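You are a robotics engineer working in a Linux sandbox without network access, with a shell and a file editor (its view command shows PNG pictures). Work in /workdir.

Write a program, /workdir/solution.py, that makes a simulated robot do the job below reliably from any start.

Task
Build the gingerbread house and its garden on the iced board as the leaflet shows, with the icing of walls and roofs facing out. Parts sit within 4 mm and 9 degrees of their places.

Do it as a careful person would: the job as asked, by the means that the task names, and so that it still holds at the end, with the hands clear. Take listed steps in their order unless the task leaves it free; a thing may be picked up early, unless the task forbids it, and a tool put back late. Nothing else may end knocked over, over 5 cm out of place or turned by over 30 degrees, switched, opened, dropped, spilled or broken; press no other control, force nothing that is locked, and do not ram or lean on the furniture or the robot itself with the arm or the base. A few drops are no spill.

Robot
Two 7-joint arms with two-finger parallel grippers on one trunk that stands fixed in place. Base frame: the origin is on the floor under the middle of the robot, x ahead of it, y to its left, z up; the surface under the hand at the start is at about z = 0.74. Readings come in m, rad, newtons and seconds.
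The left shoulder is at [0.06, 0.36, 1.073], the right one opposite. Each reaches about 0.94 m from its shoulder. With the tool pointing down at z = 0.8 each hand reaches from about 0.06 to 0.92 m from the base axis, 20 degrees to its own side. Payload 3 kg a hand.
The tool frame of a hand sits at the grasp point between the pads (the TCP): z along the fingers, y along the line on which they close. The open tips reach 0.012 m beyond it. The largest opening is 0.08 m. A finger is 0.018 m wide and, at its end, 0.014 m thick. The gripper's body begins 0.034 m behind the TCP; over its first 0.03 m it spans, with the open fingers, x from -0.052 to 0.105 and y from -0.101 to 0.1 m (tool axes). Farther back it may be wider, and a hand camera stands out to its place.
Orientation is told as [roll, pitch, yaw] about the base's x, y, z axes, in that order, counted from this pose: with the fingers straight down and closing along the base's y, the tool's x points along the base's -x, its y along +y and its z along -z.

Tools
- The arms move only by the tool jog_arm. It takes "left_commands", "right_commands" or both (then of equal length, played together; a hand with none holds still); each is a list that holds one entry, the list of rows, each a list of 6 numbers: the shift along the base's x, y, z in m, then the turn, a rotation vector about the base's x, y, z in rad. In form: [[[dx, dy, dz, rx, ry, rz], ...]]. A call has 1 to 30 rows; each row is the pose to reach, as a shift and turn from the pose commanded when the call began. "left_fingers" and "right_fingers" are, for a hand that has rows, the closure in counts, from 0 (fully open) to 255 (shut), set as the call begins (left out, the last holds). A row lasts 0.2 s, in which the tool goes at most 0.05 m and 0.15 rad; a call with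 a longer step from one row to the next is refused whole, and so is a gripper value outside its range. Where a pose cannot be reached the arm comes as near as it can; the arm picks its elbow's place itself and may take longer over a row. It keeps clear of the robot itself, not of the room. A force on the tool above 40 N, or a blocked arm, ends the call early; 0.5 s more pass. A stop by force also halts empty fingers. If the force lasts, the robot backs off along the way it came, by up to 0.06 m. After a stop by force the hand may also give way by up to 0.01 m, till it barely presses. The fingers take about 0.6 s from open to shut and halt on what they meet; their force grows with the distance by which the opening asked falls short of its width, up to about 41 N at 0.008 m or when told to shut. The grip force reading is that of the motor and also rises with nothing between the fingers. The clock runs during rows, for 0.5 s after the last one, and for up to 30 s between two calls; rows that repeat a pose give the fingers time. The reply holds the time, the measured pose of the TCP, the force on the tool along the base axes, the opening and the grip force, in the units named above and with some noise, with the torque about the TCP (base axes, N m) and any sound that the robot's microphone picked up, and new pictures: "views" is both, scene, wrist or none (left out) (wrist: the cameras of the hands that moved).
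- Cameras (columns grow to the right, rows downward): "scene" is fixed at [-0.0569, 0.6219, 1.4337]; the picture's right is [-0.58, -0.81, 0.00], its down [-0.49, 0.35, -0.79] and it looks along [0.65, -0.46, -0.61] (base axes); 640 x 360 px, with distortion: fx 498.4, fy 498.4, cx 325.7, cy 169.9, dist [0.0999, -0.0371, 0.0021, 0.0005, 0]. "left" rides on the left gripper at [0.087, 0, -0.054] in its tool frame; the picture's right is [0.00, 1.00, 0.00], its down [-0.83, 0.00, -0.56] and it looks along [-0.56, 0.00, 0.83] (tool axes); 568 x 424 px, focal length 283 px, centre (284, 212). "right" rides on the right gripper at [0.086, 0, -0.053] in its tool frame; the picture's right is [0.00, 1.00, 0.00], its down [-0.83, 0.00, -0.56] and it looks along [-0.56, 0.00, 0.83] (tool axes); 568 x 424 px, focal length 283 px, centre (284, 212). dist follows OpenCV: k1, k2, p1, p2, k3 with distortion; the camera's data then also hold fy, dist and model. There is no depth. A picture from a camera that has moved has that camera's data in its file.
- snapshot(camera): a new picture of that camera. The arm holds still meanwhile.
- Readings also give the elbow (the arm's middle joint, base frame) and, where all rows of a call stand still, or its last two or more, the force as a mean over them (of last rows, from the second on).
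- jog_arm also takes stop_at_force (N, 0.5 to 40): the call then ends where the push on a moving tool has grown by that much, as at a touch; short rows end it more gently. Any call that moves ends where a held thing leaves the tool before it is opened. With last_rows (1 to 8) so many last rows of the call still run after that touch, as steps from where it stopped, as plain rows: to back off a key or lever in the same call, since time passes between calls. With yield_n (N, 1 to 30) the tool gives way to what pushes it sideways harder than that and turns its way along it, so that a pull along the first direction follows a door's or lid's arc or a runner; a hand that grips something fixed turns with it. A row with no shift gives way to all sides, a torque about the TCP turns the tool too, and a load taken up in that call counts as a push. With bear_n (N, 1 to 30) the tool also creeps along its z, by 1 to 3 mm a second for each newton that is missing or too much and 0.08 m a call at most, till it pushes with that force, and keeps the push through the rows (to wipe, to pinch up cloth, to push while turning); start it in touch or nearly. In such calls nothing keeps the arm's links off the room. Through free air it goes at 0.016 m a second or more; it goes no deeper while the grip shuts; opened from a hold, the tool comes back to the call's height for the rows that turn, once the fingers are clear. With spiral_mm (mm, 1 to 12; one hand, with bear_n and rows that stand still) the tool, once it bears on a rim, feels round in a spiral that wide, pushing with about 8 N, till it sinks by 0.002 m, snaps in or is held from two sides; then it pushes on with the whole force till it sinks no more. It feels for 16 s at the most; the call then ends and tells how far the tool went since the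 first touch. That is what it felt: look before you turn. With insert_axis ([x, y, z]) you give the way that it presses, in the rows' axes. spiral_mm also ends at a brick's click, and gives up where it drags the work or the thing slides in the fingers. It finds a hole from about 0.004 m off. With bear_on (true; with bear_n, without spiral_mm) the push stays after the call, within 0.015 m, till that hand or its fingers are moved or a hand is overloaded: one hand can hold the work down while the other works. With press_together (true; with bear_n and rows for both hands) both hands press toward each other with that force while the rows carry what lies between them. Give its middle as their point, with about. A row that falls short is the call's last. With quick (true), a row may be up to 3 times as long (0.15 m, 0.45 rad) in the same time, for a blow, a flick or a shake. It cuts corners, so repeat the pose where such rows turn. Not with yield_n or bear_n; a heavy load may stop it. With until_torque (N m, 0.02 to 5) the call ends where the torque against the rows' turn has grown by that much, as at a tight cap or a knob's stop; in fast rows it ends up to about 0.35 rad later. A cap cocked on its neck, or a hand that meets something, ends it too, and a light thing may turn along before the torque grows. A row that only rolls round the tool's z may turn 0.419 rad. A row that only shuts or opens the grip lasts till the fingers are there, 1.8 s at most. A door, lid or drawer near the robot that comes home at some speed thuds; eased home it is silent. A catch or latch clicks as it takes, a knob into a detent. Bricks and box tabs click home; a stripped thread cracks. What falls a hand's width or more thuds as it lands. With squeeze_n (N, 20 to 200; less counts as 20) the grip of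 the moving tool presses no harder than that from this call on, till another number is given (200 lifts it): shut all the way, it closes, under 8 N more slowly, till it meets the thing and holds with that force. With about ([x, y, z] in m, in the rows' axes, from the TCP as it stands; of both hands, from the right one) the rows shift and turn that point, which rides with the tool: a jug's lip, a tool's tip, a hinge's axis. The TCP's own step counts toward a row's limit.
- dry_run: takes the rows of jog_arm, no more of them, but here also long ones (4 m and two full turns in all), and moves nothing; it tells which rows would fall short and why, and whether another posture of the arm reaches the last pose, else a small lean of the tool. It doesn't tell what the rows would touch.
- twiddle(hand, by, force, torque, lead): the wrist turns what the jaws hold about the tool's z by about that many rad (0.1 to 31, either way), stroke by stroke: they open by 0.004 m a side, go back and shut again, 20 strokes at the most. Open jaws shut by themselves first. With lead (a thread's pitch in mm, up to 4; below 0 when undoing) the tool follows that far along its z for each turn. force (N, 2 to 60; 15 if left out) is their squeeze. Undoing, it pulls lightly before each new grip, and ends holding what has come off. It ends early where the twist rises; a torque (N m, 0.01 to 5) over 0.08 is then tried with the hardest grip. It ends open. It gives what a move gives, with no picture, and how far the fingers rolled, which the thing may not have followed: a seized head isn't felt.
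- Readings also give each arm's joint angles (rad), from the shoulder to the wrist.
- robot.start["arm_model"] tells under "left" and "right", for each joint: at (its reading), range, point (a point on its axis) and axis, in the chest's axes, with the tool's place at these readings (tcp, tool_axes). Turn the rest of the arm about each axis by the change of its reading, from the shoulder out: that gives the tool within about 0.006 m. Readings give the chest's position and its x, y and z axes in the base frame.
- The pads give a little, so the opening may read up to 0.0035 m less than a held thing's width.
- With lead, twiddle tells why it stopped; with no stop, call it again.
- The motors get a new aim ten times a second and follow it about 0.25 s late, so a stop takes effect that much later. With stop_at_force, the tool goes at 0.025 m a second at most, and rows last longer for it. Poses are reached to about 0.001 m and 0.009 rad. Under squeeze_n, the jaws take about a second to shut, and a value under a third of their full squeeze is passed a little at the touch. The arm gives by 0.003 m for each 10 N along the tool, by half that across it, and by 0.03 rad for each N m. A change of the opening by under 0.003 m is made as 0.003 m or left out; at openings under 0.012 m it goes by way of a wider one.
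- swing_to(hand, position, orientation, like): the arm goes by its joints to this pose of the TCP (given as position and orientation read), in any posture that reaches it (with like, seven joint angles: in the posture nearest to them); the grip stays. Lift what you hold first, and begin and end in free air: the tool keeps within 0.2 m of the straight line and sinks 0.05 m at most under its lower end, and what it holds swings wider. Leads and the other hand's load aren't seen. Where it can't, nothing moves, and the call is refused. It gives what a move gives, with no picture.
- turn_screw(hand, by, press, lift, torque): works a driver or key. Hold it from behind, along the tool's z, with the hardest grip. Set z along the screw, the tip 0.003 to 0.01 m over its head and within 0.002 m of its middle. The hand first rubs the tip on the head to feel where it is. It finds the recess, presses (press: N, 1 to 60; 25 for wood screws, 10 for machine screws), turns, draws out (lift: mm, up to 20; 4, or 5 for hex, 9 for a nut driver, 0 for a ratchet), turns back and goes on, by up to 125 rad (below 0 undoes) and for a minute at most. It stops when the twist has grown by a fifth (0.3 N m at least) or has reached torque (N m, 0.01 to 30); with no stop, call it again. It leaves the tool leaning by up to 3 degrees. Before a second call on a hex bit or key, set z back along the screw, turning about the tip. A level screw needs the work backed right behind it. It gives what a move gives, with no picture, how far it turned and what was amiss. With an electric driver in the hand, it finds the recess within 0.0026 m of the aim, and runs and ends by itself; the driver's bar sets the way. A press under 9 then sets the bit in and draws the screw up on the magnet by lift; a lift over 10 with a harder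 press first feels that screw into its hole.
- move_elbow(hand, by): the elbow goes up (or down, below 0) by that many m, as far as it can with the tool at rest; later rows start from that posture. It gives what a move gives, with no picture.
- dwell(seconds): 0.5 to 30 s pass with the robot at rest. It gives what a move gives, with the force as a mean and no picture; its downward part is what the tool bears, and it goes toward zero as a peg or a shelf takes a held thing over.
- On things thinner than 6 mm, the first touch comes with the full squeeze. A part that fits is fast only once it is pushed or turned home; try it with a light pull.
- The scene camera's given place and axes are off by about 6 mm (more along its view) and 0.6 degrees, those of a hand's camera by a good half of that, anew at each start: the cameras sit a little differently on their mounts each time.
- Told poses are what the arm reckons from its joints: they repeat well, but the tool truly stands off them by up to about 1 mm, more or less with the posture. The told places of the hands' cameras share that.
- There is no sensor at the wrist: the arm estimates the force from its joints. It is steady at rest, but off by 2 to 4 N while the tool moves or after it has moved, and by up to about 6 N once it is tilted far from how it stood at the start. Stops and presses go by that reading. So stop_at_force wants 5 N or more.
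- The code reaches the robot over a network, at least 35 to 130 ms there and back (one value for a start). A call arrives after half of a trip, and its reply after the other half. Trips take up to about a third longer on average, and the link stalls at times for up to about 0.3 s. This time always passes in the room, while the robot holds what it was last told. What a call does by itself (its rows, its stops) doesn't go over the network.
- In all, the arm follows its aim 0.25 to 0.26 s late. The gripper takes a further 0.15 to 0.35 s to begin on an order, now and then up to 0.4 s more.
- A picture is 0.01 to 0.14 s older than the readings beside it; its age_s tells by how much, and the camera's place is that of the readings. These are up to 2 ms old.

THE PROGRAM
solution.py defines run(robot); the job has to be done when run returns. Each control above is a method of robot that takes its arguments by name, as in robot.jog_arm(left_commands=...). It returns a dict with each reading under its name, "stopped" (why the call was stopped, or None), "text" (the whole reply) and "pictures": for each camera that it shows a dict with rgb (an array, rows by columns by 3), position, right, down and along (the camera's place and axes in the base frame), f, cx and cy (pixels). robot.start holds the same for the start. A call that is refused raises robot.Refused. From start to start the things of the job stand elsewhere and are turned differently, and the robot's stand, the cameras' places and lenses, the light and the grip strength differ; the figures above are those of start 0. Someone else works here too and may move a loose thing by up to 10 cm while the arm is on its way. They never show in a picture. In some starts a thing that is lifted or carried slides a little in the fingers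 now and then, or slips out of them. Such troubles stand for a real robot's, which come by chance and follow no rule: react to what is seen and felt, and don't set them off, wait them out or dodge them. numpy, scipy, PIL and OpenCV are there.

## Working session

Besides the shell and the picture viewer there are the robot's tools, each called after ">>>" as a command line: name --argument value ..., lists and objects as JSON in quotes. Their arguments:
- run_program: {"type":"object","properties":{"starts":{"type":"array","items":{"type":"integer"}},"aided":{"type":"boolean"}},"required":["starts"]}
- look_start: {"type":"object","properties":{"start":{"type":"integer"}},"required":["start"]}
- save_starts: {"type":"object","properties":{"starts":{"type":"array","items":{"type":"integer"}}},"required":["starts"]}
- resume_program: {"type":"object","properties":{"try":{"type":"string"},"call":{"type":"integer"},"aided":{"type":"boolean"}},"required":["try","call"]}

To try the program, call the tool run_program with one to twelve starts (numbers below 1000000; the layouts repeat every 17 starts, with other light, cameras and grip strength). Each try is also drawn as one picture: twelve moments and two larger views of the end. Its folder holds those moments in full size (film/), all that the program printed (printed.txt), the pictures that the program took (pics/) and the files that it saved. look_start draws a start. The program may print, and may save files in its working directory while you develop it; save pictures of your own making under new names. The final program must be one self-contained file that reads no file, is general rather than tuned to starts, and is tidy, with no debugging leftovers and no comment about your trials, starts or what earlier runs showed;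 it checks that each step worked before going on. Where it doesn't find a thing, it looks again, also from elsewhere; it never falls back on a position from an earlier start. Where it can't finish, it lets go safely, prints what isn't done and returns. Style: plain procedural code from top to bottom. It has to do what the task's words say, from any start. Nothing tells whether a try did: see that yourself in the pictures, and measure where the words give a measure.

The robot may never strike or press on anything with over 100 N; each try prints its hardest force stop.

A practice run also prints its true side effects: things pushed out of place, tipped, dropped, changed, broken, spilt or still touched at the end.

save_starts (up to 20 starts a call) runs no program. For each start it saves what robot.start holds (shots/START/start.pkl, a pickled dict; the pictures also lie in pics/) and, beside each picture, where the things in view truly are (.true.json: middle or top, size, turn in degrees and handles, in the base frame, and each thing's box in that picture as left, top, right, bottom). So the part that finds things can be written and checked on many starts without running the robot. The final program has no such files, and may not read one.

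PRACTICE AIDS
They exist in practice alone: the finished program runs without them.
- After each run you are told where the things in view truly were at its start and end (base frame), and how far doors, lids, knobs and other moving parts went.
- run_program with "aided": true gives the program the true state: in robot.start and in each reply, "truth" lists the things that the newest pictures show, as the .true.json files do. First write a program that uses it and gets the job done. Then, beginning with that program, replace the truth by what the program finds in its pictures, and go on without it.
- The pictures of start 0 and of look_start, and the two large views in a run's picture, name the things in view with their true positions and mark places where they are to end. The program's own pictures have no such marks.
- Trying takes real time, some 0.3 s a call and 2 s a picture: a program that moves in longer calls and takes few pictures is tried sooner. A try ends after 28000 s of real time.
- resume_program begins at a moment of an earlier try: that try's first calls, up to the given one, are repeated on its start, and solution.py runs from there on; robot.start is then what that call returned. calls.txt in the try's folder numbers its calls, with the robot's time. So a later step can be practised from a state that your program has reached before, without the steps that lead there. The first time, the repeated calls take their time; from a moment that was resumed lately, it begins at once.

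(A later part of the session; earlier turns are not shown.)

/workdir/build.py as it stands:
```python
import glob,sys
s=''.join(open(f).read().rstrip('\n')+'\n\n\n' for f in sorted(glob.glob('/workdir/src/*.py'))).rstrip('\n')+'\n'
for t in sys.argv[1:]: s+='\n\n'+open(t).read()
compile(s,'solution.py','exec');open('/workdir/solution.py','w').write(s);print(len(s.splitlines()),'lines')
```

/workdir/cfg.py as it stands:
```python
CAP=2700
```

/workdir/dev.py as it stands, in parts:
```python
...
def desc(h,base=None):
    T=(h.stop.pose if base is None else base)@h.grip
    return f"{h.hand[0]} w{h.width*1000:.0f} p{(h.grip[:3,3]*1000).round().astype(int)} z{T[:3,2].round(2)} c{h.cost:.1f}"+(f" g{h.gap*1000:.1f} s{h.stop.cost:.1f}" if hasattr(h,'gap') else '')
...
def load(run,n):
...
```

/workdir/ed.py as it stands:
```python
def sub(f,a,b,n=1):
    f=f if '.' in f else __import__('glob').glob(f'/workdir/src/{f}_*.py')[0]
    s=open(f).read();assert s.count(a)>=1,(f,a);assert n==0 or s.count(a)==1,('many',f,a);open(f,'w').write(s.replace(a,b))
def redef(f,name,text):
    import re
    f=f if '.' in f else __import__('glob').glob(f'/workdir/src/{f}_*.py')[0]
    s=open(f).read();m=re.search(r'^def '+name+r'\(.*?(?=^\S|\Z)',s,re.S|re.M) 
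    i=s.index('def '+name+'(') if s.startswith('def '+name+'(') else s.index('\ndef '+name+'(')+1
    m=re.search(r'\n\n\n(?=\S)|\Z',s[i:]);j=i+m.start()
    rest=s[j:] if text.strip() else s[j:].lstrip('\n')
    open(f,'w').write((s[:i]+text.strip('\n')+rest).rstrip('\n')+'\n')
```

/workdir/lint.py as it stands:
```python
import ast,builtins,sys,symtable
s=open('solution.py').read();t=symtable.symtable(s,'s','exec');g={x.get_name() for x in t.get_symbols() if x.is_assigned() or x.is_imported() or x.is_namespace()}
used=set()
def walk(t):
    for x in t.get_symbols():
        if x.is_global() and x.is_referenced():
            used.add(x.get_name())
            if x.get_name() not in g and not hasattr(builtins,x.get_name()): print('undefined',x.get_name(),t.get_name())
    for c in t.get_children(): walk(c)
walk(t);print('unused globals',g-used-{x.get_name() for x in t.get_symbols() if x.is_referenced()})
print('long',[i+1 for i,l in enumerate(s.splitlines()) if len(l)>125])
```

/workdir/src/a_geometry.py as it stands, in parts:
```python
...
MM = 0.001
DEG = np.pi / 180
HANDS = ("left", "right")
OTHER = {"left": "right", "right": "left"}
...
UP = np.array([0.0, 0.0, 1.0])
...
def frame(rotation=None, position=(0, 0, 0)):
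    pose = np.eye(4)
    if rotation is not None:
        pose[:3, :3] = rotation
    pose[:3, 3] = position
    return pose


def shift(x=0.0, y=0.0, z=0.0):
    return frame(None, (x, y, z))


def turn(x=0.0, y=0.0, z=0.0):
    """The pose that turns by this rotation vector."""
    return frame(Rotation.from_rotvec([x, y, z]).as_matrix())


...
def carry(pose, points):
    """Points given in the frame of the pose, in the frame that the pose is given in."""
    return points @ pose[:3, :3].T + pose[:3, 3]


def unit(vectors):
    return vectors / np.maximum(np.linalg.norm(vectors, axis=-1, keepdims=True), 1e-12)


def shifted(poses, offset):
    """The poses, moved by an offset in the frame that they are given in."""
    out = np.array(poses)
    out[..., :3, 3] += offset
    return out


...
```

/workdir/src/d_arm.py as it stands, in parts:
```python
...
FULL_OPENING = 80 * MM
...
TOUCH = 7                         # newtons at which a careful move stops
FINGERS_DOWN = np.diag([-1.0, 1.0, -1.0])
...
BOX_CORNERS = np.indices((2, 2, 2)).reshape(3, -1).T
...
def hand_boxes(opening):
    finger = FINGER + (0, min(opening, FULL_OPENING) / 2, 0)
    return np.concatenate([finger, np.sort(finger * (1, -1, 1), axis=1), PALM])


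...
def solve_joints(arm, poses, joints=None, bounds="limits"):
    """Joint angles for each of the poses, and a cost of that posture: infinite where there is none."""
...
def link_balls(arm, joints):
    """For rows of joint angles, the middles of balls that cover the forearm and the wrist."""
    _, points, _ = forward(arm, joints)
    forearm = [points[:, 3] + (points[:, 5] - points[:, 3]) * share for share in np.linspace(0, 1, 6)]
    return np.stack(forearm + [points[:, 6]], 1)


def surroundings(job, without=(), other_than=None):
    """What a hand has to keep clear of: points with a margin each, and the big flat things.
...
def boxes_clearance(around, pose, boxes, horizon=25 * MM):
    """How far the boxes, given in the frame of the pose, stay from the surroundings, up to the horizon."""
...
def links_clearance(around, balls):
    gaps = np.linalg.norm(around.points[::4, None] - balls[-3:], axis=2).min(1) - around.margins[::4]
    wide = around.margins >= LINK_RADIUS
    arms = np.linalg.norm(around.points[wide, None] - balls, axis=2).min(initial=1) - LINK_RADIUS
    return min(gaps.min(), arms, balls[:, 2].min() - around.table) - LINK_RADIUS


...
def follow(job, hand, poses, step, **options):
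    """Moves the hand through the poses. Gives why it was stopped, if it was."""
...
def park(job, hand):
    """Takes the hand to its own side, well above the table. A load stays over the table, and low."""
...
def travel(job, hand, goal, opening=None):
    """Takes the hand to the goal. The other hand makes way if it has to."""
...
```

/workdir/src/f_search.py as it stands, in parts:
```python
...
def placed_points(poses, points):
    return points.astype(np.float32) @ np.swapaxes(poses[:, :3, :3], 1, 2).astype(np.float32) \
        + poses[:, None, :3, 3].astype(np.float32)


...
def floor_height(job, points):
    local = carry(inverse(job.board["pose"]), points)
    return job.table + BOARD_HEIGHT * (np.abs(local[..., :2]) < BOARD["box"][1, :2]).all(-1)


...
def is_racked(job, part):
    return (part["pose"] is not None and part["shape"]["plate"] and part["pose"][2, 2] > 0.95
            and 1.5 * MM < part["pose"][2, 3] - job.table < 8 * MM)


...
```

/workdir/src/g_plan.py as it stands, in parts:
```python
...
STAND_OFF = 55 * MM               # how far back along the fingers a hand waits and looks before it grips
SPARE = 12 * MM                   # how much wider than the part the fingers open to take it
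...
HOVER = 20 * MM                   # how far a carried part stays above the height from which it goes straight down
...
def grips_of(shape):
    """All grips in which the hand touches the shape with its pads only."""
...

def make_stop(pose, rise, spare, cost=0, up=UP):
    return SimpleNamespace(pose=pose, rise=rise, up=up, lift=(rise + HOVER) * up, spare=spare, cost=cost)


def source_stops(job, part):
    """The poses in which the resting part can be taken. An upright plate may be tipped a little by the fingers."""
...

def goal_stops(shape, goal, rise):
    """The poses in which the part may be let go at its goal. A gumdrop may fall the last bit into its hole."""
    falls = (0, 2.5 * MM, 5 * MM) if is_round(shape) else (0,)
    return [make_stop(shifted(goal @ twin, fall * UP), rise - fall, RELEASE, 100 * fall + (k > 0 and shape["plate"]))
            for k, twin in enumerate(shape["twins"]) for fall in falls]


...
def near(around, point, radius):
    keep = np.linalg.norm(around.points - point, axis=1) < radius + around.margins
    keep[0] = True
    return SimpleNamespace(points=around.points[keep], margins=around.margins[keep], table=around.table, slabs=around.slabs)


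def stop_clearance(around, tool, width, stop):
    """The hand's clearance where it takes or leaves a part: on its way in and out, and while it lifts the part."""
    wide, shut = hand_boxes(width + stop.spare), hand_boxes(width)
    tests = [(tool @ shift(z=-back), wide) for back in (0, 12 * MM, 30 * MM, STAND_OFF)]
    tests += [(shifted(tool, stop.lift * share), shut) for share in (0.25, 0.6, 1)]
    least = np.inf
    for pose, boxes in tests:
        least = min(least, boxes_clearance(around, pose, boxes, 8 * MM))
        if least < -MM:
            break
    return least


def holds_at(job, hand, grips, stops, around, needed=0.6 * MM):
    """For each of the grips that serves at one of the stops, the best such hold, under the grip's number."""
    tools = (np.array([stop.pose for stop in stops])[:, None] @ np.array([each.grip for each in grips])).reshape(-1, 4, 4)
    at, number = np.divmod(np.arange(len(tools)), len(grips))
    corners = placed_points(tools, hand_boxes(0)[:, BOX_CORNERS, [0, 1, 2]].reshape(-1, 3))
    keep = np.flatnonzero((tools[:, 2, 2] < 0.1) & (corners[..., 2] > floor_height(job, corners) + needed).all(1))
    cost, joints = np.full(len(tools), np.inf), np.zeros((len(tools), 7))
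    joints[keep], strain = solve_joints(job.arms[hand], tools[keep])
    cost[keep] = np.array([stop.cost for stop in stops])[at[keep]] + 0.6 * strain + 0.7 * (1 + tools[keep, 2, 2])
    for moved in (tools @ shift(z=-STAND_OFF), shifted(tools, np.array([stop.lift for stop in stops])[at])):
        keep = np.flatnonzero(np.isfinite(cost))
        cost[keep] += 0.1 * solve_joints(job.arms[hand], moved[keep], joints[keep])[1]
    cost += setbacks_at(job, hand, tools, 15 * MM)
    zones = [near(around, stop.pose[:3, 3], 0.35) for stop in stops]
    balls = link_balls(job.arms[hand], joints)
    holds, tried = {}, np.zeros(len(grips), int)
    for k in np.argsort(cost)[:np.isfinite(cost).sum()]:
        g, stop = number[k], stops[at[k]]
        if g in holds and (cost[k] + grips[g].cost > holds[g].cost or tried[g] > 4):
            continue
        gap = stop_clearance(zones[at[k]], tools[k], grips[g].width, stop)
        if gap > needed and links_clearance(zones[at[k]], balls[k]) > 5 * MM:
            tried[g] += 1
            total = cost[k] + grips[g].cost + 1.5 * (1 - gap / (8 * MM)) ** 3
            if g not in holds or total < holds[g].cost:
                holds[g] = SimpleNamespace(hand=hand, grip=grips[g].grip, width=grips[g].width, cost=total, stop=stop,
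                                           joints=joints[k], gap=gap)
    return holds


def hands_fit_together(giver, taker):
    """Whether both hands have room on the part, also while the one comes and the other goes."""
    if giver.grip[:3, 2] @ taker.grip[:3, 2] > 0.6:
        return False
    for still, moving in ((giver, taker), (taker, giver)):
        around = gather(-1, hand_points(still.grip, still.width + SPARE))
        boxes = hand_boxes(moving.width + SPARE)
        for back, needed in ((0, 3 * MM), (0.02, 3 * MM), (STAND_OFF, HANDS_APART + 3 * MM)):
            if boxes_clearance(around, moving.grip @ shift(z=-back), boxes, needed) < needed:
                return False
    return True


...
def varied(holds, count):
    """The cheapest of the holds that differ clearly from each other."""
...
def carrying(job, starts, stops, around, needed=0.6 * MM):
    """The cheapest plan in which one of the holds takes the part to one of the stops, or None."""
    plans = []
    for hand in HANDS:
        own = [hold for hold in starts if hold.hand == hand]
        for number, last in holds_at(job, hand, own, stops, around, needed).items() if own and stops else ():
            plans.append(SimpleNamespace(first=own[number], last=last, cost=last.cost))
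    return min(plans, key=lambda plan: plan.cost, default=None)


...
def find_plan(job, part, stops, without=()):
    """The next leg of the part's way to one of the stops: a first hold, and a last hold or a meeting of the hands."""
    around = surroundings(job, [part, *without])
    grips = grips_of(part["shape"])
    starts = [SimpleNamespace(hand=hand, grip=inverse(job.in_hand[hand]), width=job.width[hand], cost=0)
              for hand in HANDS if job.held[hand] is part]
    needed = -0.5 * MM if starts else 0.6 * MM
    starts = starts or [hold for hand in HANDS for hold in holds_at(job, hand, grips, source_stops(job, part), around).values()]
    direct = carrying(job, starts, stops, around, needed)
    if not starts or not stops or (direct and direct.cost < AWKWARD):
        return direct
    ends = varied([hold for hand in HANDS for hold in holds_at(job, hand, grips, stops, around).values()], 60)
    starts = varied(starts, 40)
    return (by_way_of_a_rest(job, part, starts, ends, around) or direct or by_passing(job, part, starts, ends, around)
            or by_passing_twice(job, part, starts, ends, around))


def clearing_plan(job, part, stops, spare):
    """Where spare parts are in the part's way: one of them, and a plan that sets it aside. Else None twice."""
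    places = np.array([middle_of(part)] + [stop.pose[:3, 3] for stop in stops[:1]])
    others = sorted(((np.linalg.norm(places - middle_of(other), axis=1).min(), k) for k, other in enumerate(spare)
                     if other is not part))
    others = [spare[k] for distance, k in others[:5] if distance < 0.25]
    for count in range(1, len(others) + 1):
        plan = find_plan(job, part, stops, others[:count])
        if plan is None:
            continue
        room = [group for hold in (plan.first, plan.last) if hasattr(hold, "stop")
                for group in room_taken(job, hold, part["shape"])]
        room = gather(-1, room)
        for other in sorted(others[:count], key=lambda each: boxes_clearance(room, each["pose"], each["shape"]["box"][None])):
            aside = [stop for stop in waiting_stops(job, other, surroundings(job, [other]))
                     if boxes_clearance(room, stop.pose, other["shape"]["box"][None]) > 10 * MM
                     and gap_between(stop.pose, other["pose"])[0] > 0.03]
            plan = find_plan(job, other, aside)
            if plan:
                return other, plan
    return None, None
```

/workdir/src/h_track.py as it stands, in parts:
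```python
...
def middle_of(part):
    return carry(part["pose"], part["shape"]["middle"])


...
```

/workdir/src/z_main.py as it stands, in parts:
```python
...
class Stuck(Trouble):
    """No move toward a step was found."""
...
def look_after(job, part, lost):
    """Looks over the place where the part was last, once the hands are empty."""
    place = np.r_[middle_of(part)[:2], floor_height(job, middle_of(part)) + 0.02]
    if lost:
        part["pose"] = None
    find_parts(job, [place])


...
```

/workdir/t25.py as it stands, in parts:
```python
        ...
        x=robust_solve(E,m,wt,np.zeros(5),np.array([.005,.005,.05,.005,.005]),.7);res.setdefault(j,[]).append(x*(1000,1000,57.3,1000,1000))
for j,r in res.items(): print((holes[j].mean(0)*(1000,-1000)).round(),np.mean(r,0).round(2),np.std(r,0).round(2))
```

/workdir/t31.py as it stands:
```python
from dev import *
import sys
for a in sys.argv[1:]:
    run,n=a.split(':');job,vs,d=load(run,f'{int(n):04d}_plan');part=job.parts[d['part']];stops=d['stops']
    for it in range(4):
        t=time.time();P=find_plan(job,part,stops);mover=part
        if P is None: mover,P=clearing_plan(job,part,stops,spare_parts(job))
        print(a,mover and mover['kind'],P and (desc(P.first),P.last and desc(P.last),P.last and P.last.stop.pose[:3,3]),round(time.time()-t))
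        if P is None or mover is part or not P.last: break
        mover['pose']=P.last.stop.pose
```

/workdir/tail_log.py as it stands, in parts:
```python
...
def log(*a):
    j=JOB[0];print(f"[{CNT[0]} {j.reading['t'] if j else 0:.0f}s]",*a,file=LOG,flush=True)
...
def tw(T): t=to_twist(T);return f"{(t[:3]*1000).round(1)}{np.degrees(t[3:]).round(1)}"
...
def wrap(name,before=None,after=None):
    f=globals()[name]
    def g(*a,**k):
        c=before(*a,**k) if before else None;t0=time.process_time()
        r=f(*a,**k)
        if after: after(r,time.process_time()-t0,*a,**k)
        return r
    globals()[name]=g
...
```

```bash
cd /workdir && export OMP_NUM_THREADS=1 OPENBLAS_NUM_THREADS=1 && cat > e4.py <<'E'
from ed import *
redef('g','make_stop','''
def make_stop(pose, rise, spare, cost=0, up=UP, drag=(0, 0, 0)):
    return SimpleNamespace(pose=pose, rise=rise, up=up, lift=(rise + HOVER) * up, spare=spare, cost=cost, drag=drag)
''')
sub('g','def goal_stops(','''def dragged_stops(job, part, around):
    """The poses to which a closing finger can slide a part that lies free, and in which it is then taken."""
    shape, stops = part["shape"], []
    lines = np.unique(np.round([unit(np.subtract(b, a)) for a, b in shape["pinches"]], 3), axis=0)
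    for stop in source_stops(job, part) if not is_racked(job, part) else ():
        for line in [line for line in lines @ stop.pose[:3, :3].T if abs(line[2]) < 0.1]:
            for length in np.array([-22, -11, 11, 22]) * MM:
                drag = length * unit(line * (1, 1, 0))
                pose = shifted(stop.pose, drag)
                if boxes_clearance(around, shifted(pose, 2 * MM * UP), shape["box"][None]) > 1 * MM:
                    stops.append(make_stop(pose, stop.rise, SPARE + 2 * abs(length), 50 * abs(length), drag=drag))
    return stops


def goal_stops(''')
sub('g','''    tests = [(tool @ shift(z=-back), wide) for back in (0, 12 * MM, 30 * MM, STAND_OFF)]
''','''    tests = [(tool @ shift(z=-back), wide) for back in (0, 12 * MM, 30 * MM, STAND_OFF)]
    tests += [(tool, hand_boxes(width + spare)) for spare in np.arange(SPARE, stop.spare - SPARE, 2 * SPARE)]
''')
sub('g','''    keep = np.flatnonzero((tools[:, 2, 2] < 0.1) & (corners[..., 2] > floor_height(job, corners) + needed).all(1))
''','''    askew = np.linalg.norm(np.cross(np.array([stop.drag for stop in stops])[at], tools[:, :3, 1]), axis=1)
    opening = np.array([each.width for each in grips])[number] + np.array([stop.spare for stop in stops])[at]
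    keep = np.flatnonzero((tools[:, 2, 2] < 0.1) & (corners[..., 2] > floor_height(job, corners) + needed).all(1)
                          & (askew < 2 * MM) & (opening < FULL_OPENING + SPARE / 2))
''')
sub('g','''def holds_at(job, hand, grips, stops, around, needed=0.6 * MM):
    """For each of the grips that serves at one of the stops, the best such hold, under the grip's number."""
''','''def holds_at(job, hand, grips, stops, around, needed=0.6 * MM):
    """For each of the grips that serves at one of the stops, the best such hold, under the grip's number."""
    if not grips or not stops:
        return {}
''')
sub('g','''.items() if own and stops else ():''','.items():')
sub('g','''    starts = starts or [hold for hand in HANDS for hold in holds_at(job, hand, grips, source_stops(job, part), around).values()]
''','''    starts = (starts or all_holds(job, grips, source_stops(job, part), around)
              or all_holds(job, grips, dragged_stops(job, part, around), around))
''')
sub('g','''varied([hold for hand in HANDS for hold in holds_at(job, hand, grips, stops, around).values()], 60)''','varied(all_holds(job, grips, stops, around), 60)')
sub('g','def hands_fit_together(','''def all_holds(job, grips, stops, around):
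    return [hold for hand in HANDS for hold in holds_at(job, hand, grips, stops, around).values()]


def hands_fit_together(''')
E
python e4.py && cat >> dev.py <<'E'
def fixstops(st):
    for s in st:
        if not hasattr(s,'drag'): s.drag=(0,0,0)
    return st
E
sed -i "s/stops=d\['stops'\]/stops=fixstops(d['stops'])/" t31.py; python t31.py 014_start36:413 014_start22:551; cat tail_log.py
```

```text
014_start36:413 None None 4
014_start22:551 chimney ('l w27 p[ 0  0 30] z[ 0. -0. -1.] c0.8 g5.4 s0.5', 'l w27 p[ 0  0 30] z[ 0.  0. -1.] c0.8 g8.0 s0.0', array([0.661, 0.001, 0.87 ])) 2
import pickle,time,traceback,json
np.set_printoptions(suppress=True,linewidth=200,precision=2)
LOG=open('log.txt','w');CNT=[0];JOB=[None];ONLY=globals().get('ONLY',99);SAVE=globals().get('SAVE',True)
def log(*a):
    j=JOB[0];print(f"[{CNT[0]} {j.reading['t'] if j else 0:.0f}s]",*a,file=LOG,flush=True)
def slim(v): return {k:x for k,x in v.items() if k not in('image','maps','depth','known','gains','edges')}
def state(job):
    return dict(parts=[(p['kind'],p['pose']) for p in job.parts],held={h:[i for i,p in enumerate(job.parts) if p is job.held[h]] for h in HANDS},in_hand=dict(job.in_hand),width=dict(job.width),board=job.board and job.board['pose'],table=job.table,
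      leaflet=job.leaflet and job.leaflet['pose'],racks=[(f['pose'],f['shape']['box']) for f in job.fixtures[2:]],stands=list(job.stands),mount=job.mount,offset=job.offset,bias=job.bias,sag=dict(job.sag),balance=job.balance,lens=job.lens,arms=job.arms,aim=dict(job.aim),setbacks=job.setbacks,
      reading={k:v for k,v in job.reading.items() if k!='pictures'},calls=CNT[0])
def dump(name,job,views=(),**k):
    if SAVE:
        vs=[]
        for v in views:
            v=slim(v);p=dict(v['picture']);p['rgb']=cv2.imencode('.jpg',p['rgb'][...,::-1],[1,97,cv2.IMWRITE_JPEG_SAMPLING_FACTOR,cv2.IMWRITE_JPEG_SAMPLING_FACTOR_444])[1];v['picture']=p;vs.append(v)
        pickle.dump(dict(state(job),views=vs,**k),open(f'd{CNT[0]:04d}_{name}.pkl','wb'))
def tw(T): t=to_twist(T);return f"{(t[:3]*1000).round(1)}{np.degrees(t[3:]).round(1)}"
def rel(a,b): return f"{((a[:3,3]-b[:3,3])*1000).round(1)}{np.degrees(rotation_vector(a@inverse(b))).round(1)}"
def tru(job,part,pose):
    T=[t for t in job.reading.get('truth') or [] if part['kind'].split()[-1] in t['name']]
    if not T: return ''
    c=carry(pose,part['shape']['corners']);c=(c.min(0)+c.max(0))/2;t=min(T,key=lambda t:np.linalg.norm(c-t['centre']))
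    return f" TRUE{((np.array(t['centre'])-c)*1000).round(1)} yaw{t['yaw']} tilt{t['tilt']}"
def desc(h,base=None):
    T=(h.stop.pose if base is None else base)@h.grip if base is not None or hasattr(h,'stop') else h.grip
    return f"{h.hand[0]} w{h.width*1000:.0f} p{(h.grip[:3,3]*1000).round().astype(int)} z{T[:3,2].round(2)} c{h.cost:.1f}"+(f" g{h.gap*1000:.1f} s{h.stop.cost:.1f}" if hasattr(h,'gap') else '')
def wrap(name,before=None,after=None):
    f=globals()[name]
    def g(*a,**k):
        c=before(*a,**k) if before else None;t0=time.process_time()
        r=f(*a,**k)
        if after: after(r,time.process_time()-t0,*a,**k)
        return r
    globals()[name]=g
class Spy:
    def __init__(s,r): s.r=r;s.start=r.start;s.Refused=r.Refused
    def __getattr__(s,n):
        def f(**k):
            CNT[0]+=1;r=getattr(s.r,n)(**k)
            if n=='jog_arm' and r['stopped']:
                h='left' if 'left_commands' in k else 'right';log('  STOP',h,r['stopped'][:70],'F',r[h+'_ft_force'],'at',r[h+'_position'])
            return r
        return f
GOAL=[None]
wrap('find_plan',None,lambda P,t,job,part,stops,without=():log("  try without",[p["kind"] for p in without],bool(P)) if without else (dump('plan',job,part=[i for i,p in enumerate(job.parts) if p is part][0],stops=stops),log('PLAN',part['kind'],f'{t:.0f}s',P and (desc(P.first)+' > '+(desc(P.last)+(' GOAL' if any(P.last.stop is s for s in stops) else ' REST') if P.last else 'MEET '+desc(P.taker,P.meeting)+str(P.meeting[:3,3]))))))
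wrap('put',lambda job,part,hold:GOAL.__setitem__(0,hold.stop.pose))
wrap('watch',None,lambda r,t,job,hold,*a:log('  watch',job.watching and tw(job.watching[1]@job.lens[job.watching[0]])))
def _hb(job,hand,views): PRE[0]=shifted(tool_pose(job,hand),job.sag[hand])@job.in_hand[hand]
def _held(r,t,job,hand,views):
    p=job.held[hand];fit=TR[0];dump('held',job,views,hand=hand,fit=fit.pose,start=PRE[0])
    g=GOAL[0] if GOAL[0] is not None else fit.pose
    log(f"  held s{fit.sureness:.2f} n{fit.evidence} {TR[1]} ch",rel(fit.pose,PRE[0]),'goal',rel(fit.pose,nearest_twin(p['shape'],fit.pose,g)),tru(job,p,fit.pose))
PRE=[None];TR=[None,None,None];ALL=[]
wrap('fit_held',_hb,_held)
def _tr(r,t,job,shape,pose,*a): TR[:]=r,('stay' if r is ALL[0] else f'MOVED from {ALL[0].sureness:.2f}')+f'/{len(ALL)}',pose;LAST[0]=(r,pose)
wrap('tracked_fit',lambda *a:ALL.clear(),_tr)
LAST=[None]
wrap('judged_fit',None,lambda r,t,shape,pose,*a,**k:(LAST.__setitem__(0,(r,pose)),ALL.append(r) if len(ALL)<30 else 0))
def _tv(v,t,job,hand): VIEWS.append(v);del VIEWS[:-2]
VIEWS=[];wrap('take_view',None,_tv)
def _co(job,part,hold,tool):
    r,p=LAST[0];dump('grip',job,VIEWS[-1:],fit=r.pose,start=p,kind=part['kind']);log(f"  grip s{r.sureness:.2f} c{r.colour:.1f} n{r.evidence} {TR[1]}",rel(r.pose,p),tru(job,part,r.pose))
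wrap('close_on',_co,lambda r,t,job,part,hold,tool:log('  opening',job.reading[hold.hand+'_opening'],'F',job.reading[hold.hand+'_ft_force']))
def _cp(r,t,job,part,hand):
    dump('placed',job,VIEWS);log('  PLACED',part['kind'],f's{TR[0].sureness:.2f} n{TR[0].evidence} {TR[1]}',part['pose'] is not None and (rel(part['pose'],nearest_twin(part['shape'],part['pose'],GOAL[0]))+tru(job,part,part['pose'])))
wrap('check_placed',None,_cp)
_review=review
def review(job,part,views,doubt):
    old=part['pose'];_review(job,part,views,doubt)
    if part['pose'] is not old: log('  REVIEW',part['kind'],'lost' if part['pose'] is None else rel(part['pose'],old),f"s{LAST[0][0].sureness:.2f}")
wrap('search_near',lambda job,point,views:dump('near',job,views,point=point),lambda r,t,job,point,views:log('  NEAR',point,f'{t:.0f}s missing',[p['kind'] for p in missing_parts(job)],len(r)))
wrap('search_table',lambda job:dump('table',job,job.overview),lambda r,t,job:log('  TABLE',f'{t:.0f}s missing',[p['kind'] for p in missing_parts(job)],len(r)))
wrap('calibrate',lambda job,views,things,r:len(things)>1 and dump('calib',job,views),lambda r,t,job,views,things,re:log('  CALIB',f'{r:.2f} {t:.0f}s',tw(things[0]['pose']),[(tw(job.mount[h]),(job.offset[h]*1000).round(1),(job.bias[h]*1000).round(1)) for h in HANDS]))
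wrap('search',None,lambda r,t,job,shape,*a:log('    search',[k for k in SHAPES if SHAPES[k] is shape][0],r and f"s{r.sureness:.2f} {tw(r.pose)}") if job.stands or r is None or r.sureness<.6 else None)
_init=Trouble.__init__
def _ti(s,*a):
    _init(s,*a);log('TROUBLE',*a,LAST[0] and f"s{LAST[0][0].sureness:.2f} n{LAST[0][0].evidence}")
    if JOB[0].board: dump('trouble',JOB[0],VIEWS,fit=LAST[0] and LAST[0][0].pose)
Trouble.__init__=_ti
wrap('new_job',None,lambda job,t,robot:JOB.__setitem__(0,job))
T0=time.time()
def _wo(job,step):
    if STEPS.index(step)>=ONLY if False else [s['name'] for s in STEPS].index(step['name'])>=ONLY: raise SystemError('only')
    if time.time()-T0>globals().get('CAP',9999): log('CAP');raise SystemError('cap')
    log('STEP',step['name'])
wrap('work_on',_wo)
_run=run
def run(robot):
    t0=time.time()
    try: _run(Spy(robot))
    except SystemError: pass
    except Exception: log(traceback.format_exc());print(traceback.format_exc()[-600:])
    job=JOB[0];dump('end',job);print(f'{CNT[0]} calls {time.time()-t0:.0f}s real {time.process_time():.0f}s cpu')
    if job.board:
        for st in STEPS:
            ps=[p for p in job.parts if p['kind']==st['kind'] and p['pose'] is not None];g=job.board['pose']@st['pose']
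            if ps: p=min(ps,key=lambda p:misfit(p['shape'],p['pose'],g)[0]);log('END',st['name'],rel(p['pose'],nearest_twin(p['shape'],p['pose'],g)))
```

```bash
cd /workdir && export OMP_NUM_THREADS=1 OPENBLAS_NUM_THREADS=1 && cat > t32.py <<'E'
from dev import *
job,vs,d=load('014_start36','0413_plan');part=job.parts[d['part']]
arm=job.arms['left']
around=surroundings(job,[part]);grips=grips_of(part['shape'])
firs=[p for p in job.parts if 'fir' in p['kind']]
a2=surroundings(job,[part]+firs)
for st in dragged_stops(job,part,around):
    tools=st.pose@np.array([g.grip for g in grips]);J,c=solve_joints(arm,tools)
    for k in np.flatnonzero(np.isfinite(c)&(np.linalg.norm(np.cross(st.drag,tools[:,:3,1]),axis=1)<.002)):
        T=tools[k];w=grips[k].width;g=stop_clearance(a2,T,w,st)
        if g>-.003: print(st.drag,T[:3,2].round(2),T[:3,0].round(2),c[k].round(1),round(stop_clearance(around,T,w,st)*1e3,1),round(g*1e3,1),round(1e3*links_clearance(around,link_balls(arm,J[k:k+1])[0])),[solve_joints(arm,x[None],J[k:k+1])[1].round(1) for x in(T@shift(z=-STAND_OFF),shifted(T,st.lift))])
print(len(dragged_stops(job,part,around)))
E
python t32.py
```

```text
[0.006 0.021 0.   ] [ 0.48 -0.14 -0.87] [-0.83  0.25 -0.5 ] 0.3 -2.8 -2.8 32 [array([0.5]), array([0.3])]
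8
```

```bash
cd /workdir && export OMP_NUM_THREADS=1 OPENBLAS_NUM_THREADS=1 && sed -n 60,139p src/h_track.py && grep -n "^def \|^class " src/a_geometry.py src/c_vision.py src/e_board.py src/f_search.py | cut -d: -f3- | cut -c5-110 && grep -n -A8 "^def floor_height\|^def is_racked" src/*.py | cut -d- -f3-
```

```text
            park(job, OTHER[hand])
        views += [look_at(job, hand, point, SIDE[hand] * heading * DEG, dip * DEG, distance) for heading, dip in looks]
    return [on_board(job, view) for view in views if view]


def look_over_table(job, looks):
    """Views of the table on both sides of the board."""
    views = []
    for hand in [hand for hand in HANDS if not job.held[hand]]:
        for ahead, out, heading, dip, distance in looks:
            target = np.r_[job.board["pose"][:2, 3] + (ahead, SIDE[hand] * out), job.table + 0.02]
            views.append(look_at(job, hand, target, SIDE[hand] * heading * DEG, dip * DEG, distance))
        park(job, hand)
    return [view for view in views if view]


def review(job, part, views, doubt):
    """Checks a resting part in the views. It gets a new pose if it has moved, and none if it is plainly not there."""
    shape, pose = part["shape"], part["pose"]
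    views = best_views([in_scene(job, view, [part]) for view in views], middle_of(part), 6)
    stayed = judged_fit(shape, pose, views, np.repeat([0.3 * MM, 0.005], 3), (2.5, 2, 2))
    if stayed.sureness > SURE or stayed.evidence < 40:
        return
    starts = [pose] + [pose @ turn(x=angle * DEG) for angle in (-12, 12) if shape["plate"]]
    moved = max((refit(job, shape, start, views, [part]) for start in starts), key=lambda fit: fit.merit)
    if moved.sureness > max(SURE, stayed.sureness + 0.25) and moved.evidence > 0.7 * stayed.evidence:
        part["pose"] = settled(job, shape, moved.pose)
    elif stayed.sureness < doubt:
        part["pose"] = None


def review_around(job, point, views, doubt=0.08):
    for part in parts_near(job, point, 0.1):
        review(job, part, views, doubt)


def search_near(job, point, views):
    """Looks for missing parts around a point, in views of it, and checks the other parts there."""
    hints = []
    for doubt, needed in ((0.08, SURE), (0.2, LIKELY)):
        review_around(job, point, views, doubt)
        hints = search_missing(job, views, point, np.array([0.16, 0.16, 0.16]), needed)
    return hints


def find_parts(job, places=()):
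    """Looks at the places, and then farther afield, till no part is missing."""
    places, looks = list(places), [WIDE_LOOKS, WIDER_LOOKS]
    for _ in range(10):
        if places:
            place = places.pop(0)
            hints = search_near(job, place, look_around(job, place))
            places += [hint for hint in hints if np.linalg.norm(hint - place) > 0.05][:1]
        elif looks and missing_parts(job):
            job.overview += look_over_table(job, looks.pop(0))
            places = search_table(job)
        if not missing_parts(job):
            break
    job.overview = []


def search_table(job):
    return search_missing(job, job.overview, job.board["pose"][:3, 3] + (0.03, 0, 0), np.array([0.3, 0.7, 0.1]), SURE)


def survey(job):
    """Finds the board, the leaflet, the racks and all parts. The plates in the racks help to calibrate the cameras."""
    close = find_board(job)
    wide = look_over_table(job, WIDE_LOOKS)
    job.leaflet.update(pose=find_leaflet(job, close + wide[::len(WIDE_LOOKS)]), margin=3 * MM)
    job.overview = wide + close[::3]
    search_table(job)
    job.fixtures += racks_under(job, job.parts)
    calibrate(job, close + wide, [job.board] + [part for part in job.parts if is_racked(job, part)], (4, 3, 3, 2, 2, 2))
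    for part in resting_parts(job):
        part["pose"] = settled(job, part["shape"], part["pose"])
    if missing_parts(job):
        find_parts(job, search_table(job))
    job.fixtures[2:] = racks_under(job, job.parts)
    job.overview = []
s Trouble(Exception):
s Blocked(Trouble):
among(thing, things):
frame(rotation=None, position=(0, 0, 0)):
shift(x=0.0, y=0.0, z=0.0):
turn(x=0.0, y=0.0, z=0.0):
inverse(pose):
carry(pose, points):
unit(vectors):
shifted(poses, offset):
rotation_vector(pose):
heading_of(pose):
from_twist(twist):
to_twist(pose):
gap_between(a, b):
rectangle(x0, x1, z0, z1):
polygon(radius, corners, x=0.0, z=0.0):
mirrored(half):
prism(rings, y0, y1, colour="", place=np.eye(4), taper=1.0):
block(x0, x1, y0, y1, z0, z1, colour=""):
outline_distance(solid, points):
distance_from(shape, pose, points):
hides(shape, pose, eye, points, short=0.0):
prism_edges(solid, spacing):
prism_faces(solid):
face_points(face, spacing):
make_shape(solids, spacing=1.3 * MM, **extra):
squashed(shape, grip, share):
is_round(shape):
box_faces(box):
box_distance(boxes, points):
project(view, points):
sample(image, pixels):
step_up(values, low, high):
colour_maps(image):
make_view(picture, balance=(1, 1, 1)):
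cut_at_lens(ring):
with_known(view, things):
pixel_index(view, points):
explained(view, colour):
visible_edges(shape, pose, view, creases=False):
match_edges(edges, pose, view, reach):
motion_effect(points, gradient, about):
robust_solve(effect, misses, weights, offset, spread, width):
fit_pose(shape, pose, views, spread, reaches, about=None, creases=False):
resting_parts(job):
standing_things(job):
hand_faces(job, hand):
take_view(job, hand):
in_scene(job, view, without=()):
cameras_around(target, distances):
hidden_share(job, camera, points, things):
aim_camera(job, hand, cameras, cost, points=None, blockers=(), keep_off=()):
look_at(job, hand, target, heading, dip, distance):
spot_board(views, height):
white_balance(views, board):
calibrate(job, views, things, reaches):
tie_tool_to_camera(job, hand, views):
find_board(job):
find_leaflet(job, views):
placed_points(poses, points):
gain_map(view, colour):
surface_sample(shape, count):
colour_score(shape, poses, views, count):
best_views(views, point, count):
floor_height(job, points):
colour_cloud(job, colour, views, middle, span):
lowest_corner(shape, poses):
scatter(job, shape, cloud, count):
climb(job, shape, poses, views):
distinct(shape, poses, scores, count, apart):
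judged_fit(shape, pose, views, spread, reaches, **options):
tracked_fit(job, shape, pose, views, spread, about, tries):
is_doubtful(fit):
settled(job, shape, pose):
intrusion(job, shape, pose, without):
refit(job, shape, pose, views, without=()):
icing_forward(shape, pose, views):
search(job, shape, views, middle, span):
likeliest_part(job, part, fit):
search_missing(job, views, middle, span, needed):
is_racked(job, part):
racks_under(job, parts):
src/f_search.py:75:def floor_height(job, points):
    local = carry(inverse(job.board["pose"]), points)
    return job.table + BOARD_HEIGHT * (np.abs(local[..., :2]) < BOARD["box"][1, :2]).all(-1)


def colour_cloud(job, colour, views, middle, span):
    """Points in a box on the table that have the colour in the views, with nothing known to account for it."""
    points = job.random.uniform(-1, 1, (int(5e5 * span[0] * span[1] * 4) + 30000, 3))
    points = np.c_[middle[:2] + points[:, :2] * span[:2], job.table + 3 * MM + points[:, 2] ** 2 * span[2]]

src/f_search.py:257:def is_racked(job, part):
    return (part["pose"] is not None and part["shape"]["plate"] and part["pose"][2, 2] > 0.95
            and 1.5 * MM < part["pose"][2, 3] - job.table < 8 * MM)


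def racks_under(job, parts):
    """The racks: one runs under each row of upright plates that stand a little above the table."""
    racked = [part for part in parts if is_racked(job, part)]
    racks = []
```

```bash
cd /workdir && export OMP_NUM_THREADS=1 OPENBLAS_NUM_THREADS=1 && cat >> src/g_plan.py <<'E'


def pushing_ways(job, part, around):
    """The free ways along the table after which the part could be taken, the best first."""
    shape, ways = part["shape"], []
    for way in [length * turn(z=angle * DEG)[:3, 0] for length in (0.035, 0.06) for angle in range(0, 360, 30)]:
        poses = shifted(np.tile(part["pose"], (4, 1, 1)), np.outer((0.3, 0.6, 0.9, 1.2), way) + 2 * MM * UP)
        ahead, out = (poses[-1] - job.board["pose"])[:2, 3]
        if ahead > -0.15 and abs(out) < 0.5 and all(boxes_clearance(around, pose, shape["box"][None]) > MM for pose in poses):
            stops = source_stops(job, dict(part, pose=shifted(part["pose"], way)))
            ways.append((len(all_holds(job, grips_of(shape), stops, around)), way))
    return [way for count, way in sorted(ways, key=lambda pair: -pair[0]) if count]


def fingers_behind(job, part, way, opening):
    """Poses of the tool with one finger's tip low down behind the part."""
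    count, middle, forth = 500, middle_of(part), unit(way)
    skin, floor = carry(part["pose"], part["shape"]["skin"]), floor_height(job, middle)
    tools = np.array([turn(x, y) @ turn(z=yaw) @ frame(FINGERS_DOWN)
                      for x, y, yaw in job.random.uniform(-1, 1, (count, 3)) * (0.6, 0.6, np.pi)])
    tip, other = [placed_points(tools, box[BOX_CORNERS, [0, 1, 2]]) for box in hand_boxes(opening)[[0, 3]]]
    both = np.concatenate([tip, other], 1)
    front = tip if opening else both
    places = middle - front.mean(1)
    places += np.outer((skin @ forth).min() - 5 * MM - places @ forth - (front @ forth).max(1), forth)
    places[:, 2] = floor + 2.5 * MM - both[..., 2].min(1)
    return shifted(tools, places)[tip[..., 2].min(1) - both[..., 2].min(1) < min(0.15 * np.ptp(skin[:, 2]), 5 * MM)]


def pushing_plan(job, part):
    """How a finger can slide a part out of a corner in which it cannot be taken, or None."""
    around, whole = [near(surroundings(job, without), middle_of(part), 0.4) for without in ([part], [])]
    back = shift(z=-STAND_OFF)
    for way, opening, hand in product(pushing_ways(job, part, around), (0, FULL_OPENING), HANDS):
        starts, stroke = fingers_behind(job, part, way, opening), way + 5 * MM * unit(way)
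        joints, cost = solve_joints(job.arms[hand], starts)
        for moved in (starts @ back, shifted(starts, stroke), shifted(starts, stroke) @ back):
            cost += solve_joints(job.arms[hand], moved, joints)[1]
        balls = link_balls(job.arms[hand], joints)
        for k in np.argsort(cost)[:np.isfinite(cost).sum()]:
            tests = [(whole, starts[k] @ shift(z=-share * STAND_OFF)) for share in (0, 0.5, 1)]
            tests += [(around, shifted(starts[k], share * stroke) @ last) for share in (0.5, 1) for last in (np.eye(4), back)]
            if (all(boxes_clearance(zone, tool, hand_boxes(opening), 5 * MM) > 2 * MM for zone, tool in tests)
                    and links_clearance(around, balls[k]) > 10 * MM):
                return SimpleNamespace(hand=hand, opening=opening, start=starts[k], stroke=stroke)
    return None
E
cat >> src/i_work.py <<'E'


def push(job, part, plan):
    """Slides the part along the table with a finger."""
    hand = plan.hand
    park(job, OTHER[hand])
    travel(job, hand, plan.start @ shift(z=-STAND_OFF), plan.opening)
    follow(job, hand, [plan.start, shifted(plan.start, plan.stroke)], 3 * MM, stop_at_force=TOUCH)
    follow(job, hand, [shifted(job.aim[hand], -0.1 * plan.stroke) @ shift(z=-STAND_OFF)], 8 * MM)
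    part["pose"] = shifted(part["pose"], plan.stroke)
E
python - <<'E'
from ed import *
sub('z','''    if plan is None:
        look_after(job, part, False)
        raise Stuck(f"no way was found to move the {part['kind']}")
''','''    if plan is None:
        plan = pushing_plan(job, part) if stops and not first_holds(job, part, surroundings(job, [part])) else None
        if plan:
            push(job, part, plan)
            return look_after(job, part, True)
        look_after(job, part, False)
        raise Stuck(f"no way was found to move the {part['kind']}")
''')
sub('g','''    starts = (starts or all_holds(job, grips, source_stops(job, part), around)
              or all_holds(job, grips, dragged_stops(job, part, around), around))
''','''    starts = starts or first_holds(job, part, around)
''')
sub('g','def hands_fit_together(','''def first_holds(job, part, around):
    """The holds in which the resting part can be taken."""
    grips = grips_of(part["shape"])
    return (all_holds(job, grips, source_stops(job, part), around)
            or all_holds(job, grips, dragged_stops(job, part, around), around))


def hands_fit_together(''')
E
head -20 src/a_geometry.py; cat > t32.py <<'E'
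from dev import *
from itertools import product
job,vs,d=load('014_start36','0413_plan');part=job.parts[d['part']]
t=time.time();P=pushing_plan(job,part);print(P,time.time()-t)
part['pose']=shifted(part['pose'],P.stroke*.87)
P=find_plan(job,part,fixstops(d['stops']));print(desc(P.first),desc(P.last))
E
python t32.py
```

```text
"""Builds the gingerbread house and its garden with two arms and their hand cameras.

The program keeps a model of the table top: every part is a set of prisms with a pose. Poses come from
fitting the parts' outlines to the pictures. Grips and paths are chosen in that model, for reach and
clearance, and every move of a part is checked in new pictures. A part that has fallen is looked for,
taken up as it lies and, where needed, passed from hand to hand.

Lengths are in metres, but the tables of shapes are in millimetres. A pose is a 4 x 4 matrix.
"""
from types import SimpleNamespace

import cv2
import numpy as np
from scipy.spatial.transform import Rotation

MM = 0.001
DEG = np.pi / 180
HANDS = ("left", "right")
OTHER = {"left": "right", "right": "left"}
SIDE = {"left": 1, "right": -1}Traceback (most recent call last):
  File "/workdir/t32.py", line 4, in <module>
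    t=time.time();P=pushing_plan(job,part);print(P,time.time()-t)
                    ~~~~~~~~~~~~^^^^^^^^^^
  File "/workdir/src/g_plan.py", line 380, in pushing_plan
    for way, opening, hand in product(pushing_ways(job, part, around), (0, FULL_OPENING), HANDS):
                              ^^^^^^^
NameError: name 'product' is not defined. Did you mean: 'project'?
```

```bash
cd /workdir && export OMP_NUM_THREADS=1 OPENBLAS_NUM_THREADS=1 && python - <<'E'
from ed import *
sub('a','from types import','from itertools import product\nfrom types import')
sub('z','''plan = pushing_plan(job, part) if stops and not first_holds(job, part, surroundings(job, [part])) else None''','''plan = pushing_plan(job, part, stops)''')
sub('g','''def pushing_plan(job, part):
    """How a finger can slide a part out of a corner in which it cannot be taken, or None."""
''','''def pushing_plan(job, part, stops):
    """How a finger can slide a part out of a corner from which it cannot be brought to the stops, or None."""
    if not all_holds(job, grips_of(part["shape"]), stops, surroundings(job, [part])):
        return None
''')
sub('g','(-22, -11, 11, 22)' if False else '[-22, -11, 11, 22]','[-24, -12, 12, 24]')
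sub('tail_log.py',"wrap('put',","wrap('pushing_plan',None,lambda P,t,job,part,stops:log('PUSH',part['kind'],f'{t:.0f}s',P and (P.hand,P.opening,tw(P.start),P.stroke*1000)))\nwrap('put',")
E
sed -i "s/pushing_plan(job,part)/pushing_plan(job,part,fixstops(d['stops']))/" t32.py; python t32.py; python build.py cfg.py tail_log.py; python lint.py | tail -25
```

```text
None 21.180375814437866
2541 lines
unused globals {'json', 'CAP'}
long [361, 891, 959, 1330, 1356, 1379, 1735, 1763, 1805, 1842, 1858, 1893, 1920, 2065, 2085, 2451, 2452, 2458, 2469, 2484, 2488, 2489, 2496, 2499, 2506, 2507, 2509, 2514, 2515, 2516, 2517, 2518, 2541]Traceback (most recent call last):
  File "/workdir/t32.py", line 5, in <module>
    part['pose']=shifted(part['pose'],P.stroke*.87)
                                      ^^^^^^^^
AttributeError: 'NoneType' object has no attribute 'stroke'
```

```bash
cd /workdir && export OMP_NUM_THREADS=1 OPENBLAS_NUM_THREADS=1 && cat > t33.py <<'E'
from dev import *
job,vs,d=load('014_start36','0413_plan');part=job.parts[d['part']]
around=surroundings(job,[part]);whole=surroundings(job)
W=pushing_ways(job,part,around);print(np.array(W)*1000)
back=shift(z=-STAND_OFF)
for way in W[:4]:
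  for opening in (0,.08):
    hand='left';starts=fingers_behind(job,part,way,opening);J,c=solve_joints(job.arms[hand],starts);n1=np.isfinite(c).sum()
    for m in (starts@back,shifted(starts,way),shifted(starts,way)@back): c+=solve_joints(job.arms[hand],m,J)[1]
    k=np.flatnonzero(np.isfinite(c))
    g=[boxes_clearance(whole,starts[i],hand_boxes(opening),.005) for i in k]
    print(way,opening,len(starts),n1,len(k),np.sort(g)[::-1][:4]*1000)
E
python t33.py
```

```text
[[-60.      0.      0.   ]
 [-30.311  17.5     0.   ]
 [-35.      0.      0.   ]
 [-30.     51.962   0.   ]
 [-51.962  30.      0.   ]
 [-51.962 -30.      0.   ]
 [-30.311 -17.5     0.   ]
 [  0.     35.      0.   ]
 [ 17.5    30.311   0.   ]
 [  0.     60.      0.   ]]
[-0.06  0.    0.  ] 0 421 0 0 []
[-0.06  0.    0.  ] 0.08 272 12 10 [-2.699 -3.429 -3.82  -7.004]
[-0.03   0.017  0.   ] 0 393 5 3 [-17.121 -23.402 -30.386]
[-0.03   0.017  0.   ] 0.08 258 8 8 [ -3.559  -8.895 -11.301 -14.046]
[-0.035  0.     0.   ] 0 395 1 0 []
[-0.035  0.     0.   ] 0.08 268 7 7 [-1.758 -4.054 -4.679 -8.374]
[-0.03   0.052  0.   ] 0 408 40 33 [-10.325 -11.258 -12.227 -13.47 ]
[-0.03   0.052  0.   ] 0.08 293 30 25 [ -4.268  -9.82  -11.358 -11.406]
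```

```bash
cd /workdir && export OMP_NUM_THREADS=1 OPENBLAS_NUM_THREADS=1 && sed -i 's/count, middle, forth = 500/count, middle, forth = 3000/' src/g_plan.py && sed -i 's/W\[:4\]/W[[0,1,3,7,8]]/; s/W=pushing_ways(job,part,around)/W=np.array(pushing_ways(job,part,around))/; s/print(np.array(W)\*1000)//' t33.py && cat >> t33.py <<'E'
    if len(k):
        i=k[np.argmax(g)];print('    ',starts[i][:3,2],starts[i][:3,1],[round(1e3*boxes_clearance(whole,starts[i]@shift(z=-s),hand_boxes(opening),.005),1) for s in (.03,.055)],round(1e3*boxes_clearance(around,starts[i],hand_boxes(opening),.005),1))
E
python t33.py
```

```text
[-0.06  0.    0.  ] 0 2424 5 0 []
[-0.06  0.    0.  ] 0.08 1717 57 49 [-2.423 -2.856 -3.05  -3.181]
     [ 0.373  0.288 -0.882] [ 0.424 -0.899 -0.115] [np.float64(-10.8), np.float64(-24.2)] 2.5
[-0.03   0.017  0.   ] 0 2431 41 14 [ -8.43  -12.438 -14.977 -15.693]
     [ 0.546 -0.264 -0.795] [-0.823 -0.348 -0.449] [np.float64(-16.8), np.float64(-10.3)] -8.4
[-0.03   0.017  0.   ] 0.08 1664 94 88 [ 1.646 -0.035 -0.09  -0.499]
     [ 0.238  0.21  -0.948] [ 0.67  -0.742  0.004] [np.float64(-8.3), np.float64(-19.8)] 2.5
[-0.03   0.052  0.   ] 0 2478 255 196 [-3.664 -6.556 -7.791 -7.983]
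     [ 0.436 -0.291 -0.852] [0.849 0.446 0.283] [np.float64(-1.7), 5.0] -3.4
[-0.03   0.052  0.   ] 0.08 1683 139 119 [-2.12  -4.55  -5.292 -6.548]
     [ 0.201  0.126 -0.971] [ 0.535 -0.845  0.001] [np.float64(-17.9), np.float64(-27.4)] -2.1
[0.    0.035 0.   ] 0 2463 472 420 [ 2.175 -0.508 -0.817 -1.694]
     [ 0.296 -0.196 -0.935] [ 0.952 -0.02   0.306] [np.float64(3.8), 5.0] 2.5
[0.    0.035 0.   ] 0.08 1627 299 268 [ 1.506  0.892 -3.029 -4.686]
     [ 0.016 -0.194 -0.981] [ 0.998 -0.052  0.026] [np.float64(3.7), 5.0] 2.5
[0.018 0.03  0.   ] 0 2440 703 468 [ 2.5    2.5    0.252 -0.666]
     [ 0.29  -0.224 -0.93 ] [ 0.936 -0.134  0.325] [5.0, 5.0] 2.5
[0.018 0.03  0.   ] 0.08 1612 435 245 [ 0.116 -0.567 -1.017 -2.251]
     [ 0.047 -0.278 -0.959] [0.999 0.001 0.049] [np.float64(4.1), 5.0] 2.5
```

```bash
cd /workdir && export OMP_NUM_THREADS=1 OPENBLAS_NUM_THREADS=1 && python - <<'E'
from ed import *
sub('g','hand_boxes(opening), 5 * MM) > 2 * MM','hand_boxes(opening), 5 * MM) > 0.5 * MM')
sub('g','''    for way, opening, hand in product(pushing_ways(job, part, around), (0, FULL_OPENING), HANDS):
''','''    hand = min(HANDS, key=lambda each: np.linalg.norm(job.arms[each]["points"][0] - middle_of(part)))
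    for way, opening in product(pushing_ways(job, part, around), (0, FULL_OPENING)):
''')
sub('g','(0.6, 0.6, np.pi)','(0.45, 0.45, np.pi)')
E
python t32.py
```

```text
namespace(hand='left', opening=0, start=array([[-0.064,  0.93 ,  0.363,  0.882],
       [ 0.928,  0.189, -0.32 ,  0.368],
       [-0.366,  0.316, -0.875,  0.759],
       [ 0.   ,  0.   ,  0.   ,  1.   ]]), stroke=array([0.02 , 0.035, 0.   ])) 31.42951536178589
l w23 p[ 2  0 40] z[ 0.48 -0.14 -0.87] c2.2 g1.0 s0.0 l w23 p[ 2  0 40] z[-0.   -0.5  -0.87] c2.4 g8.0 s0.0
```

```bash
cd /workdir && echo "CAP=4500" > cfg.py && python build.py cfg.py tail_log.py && cp -r src bak/src4
```

```text
2542 lines
```

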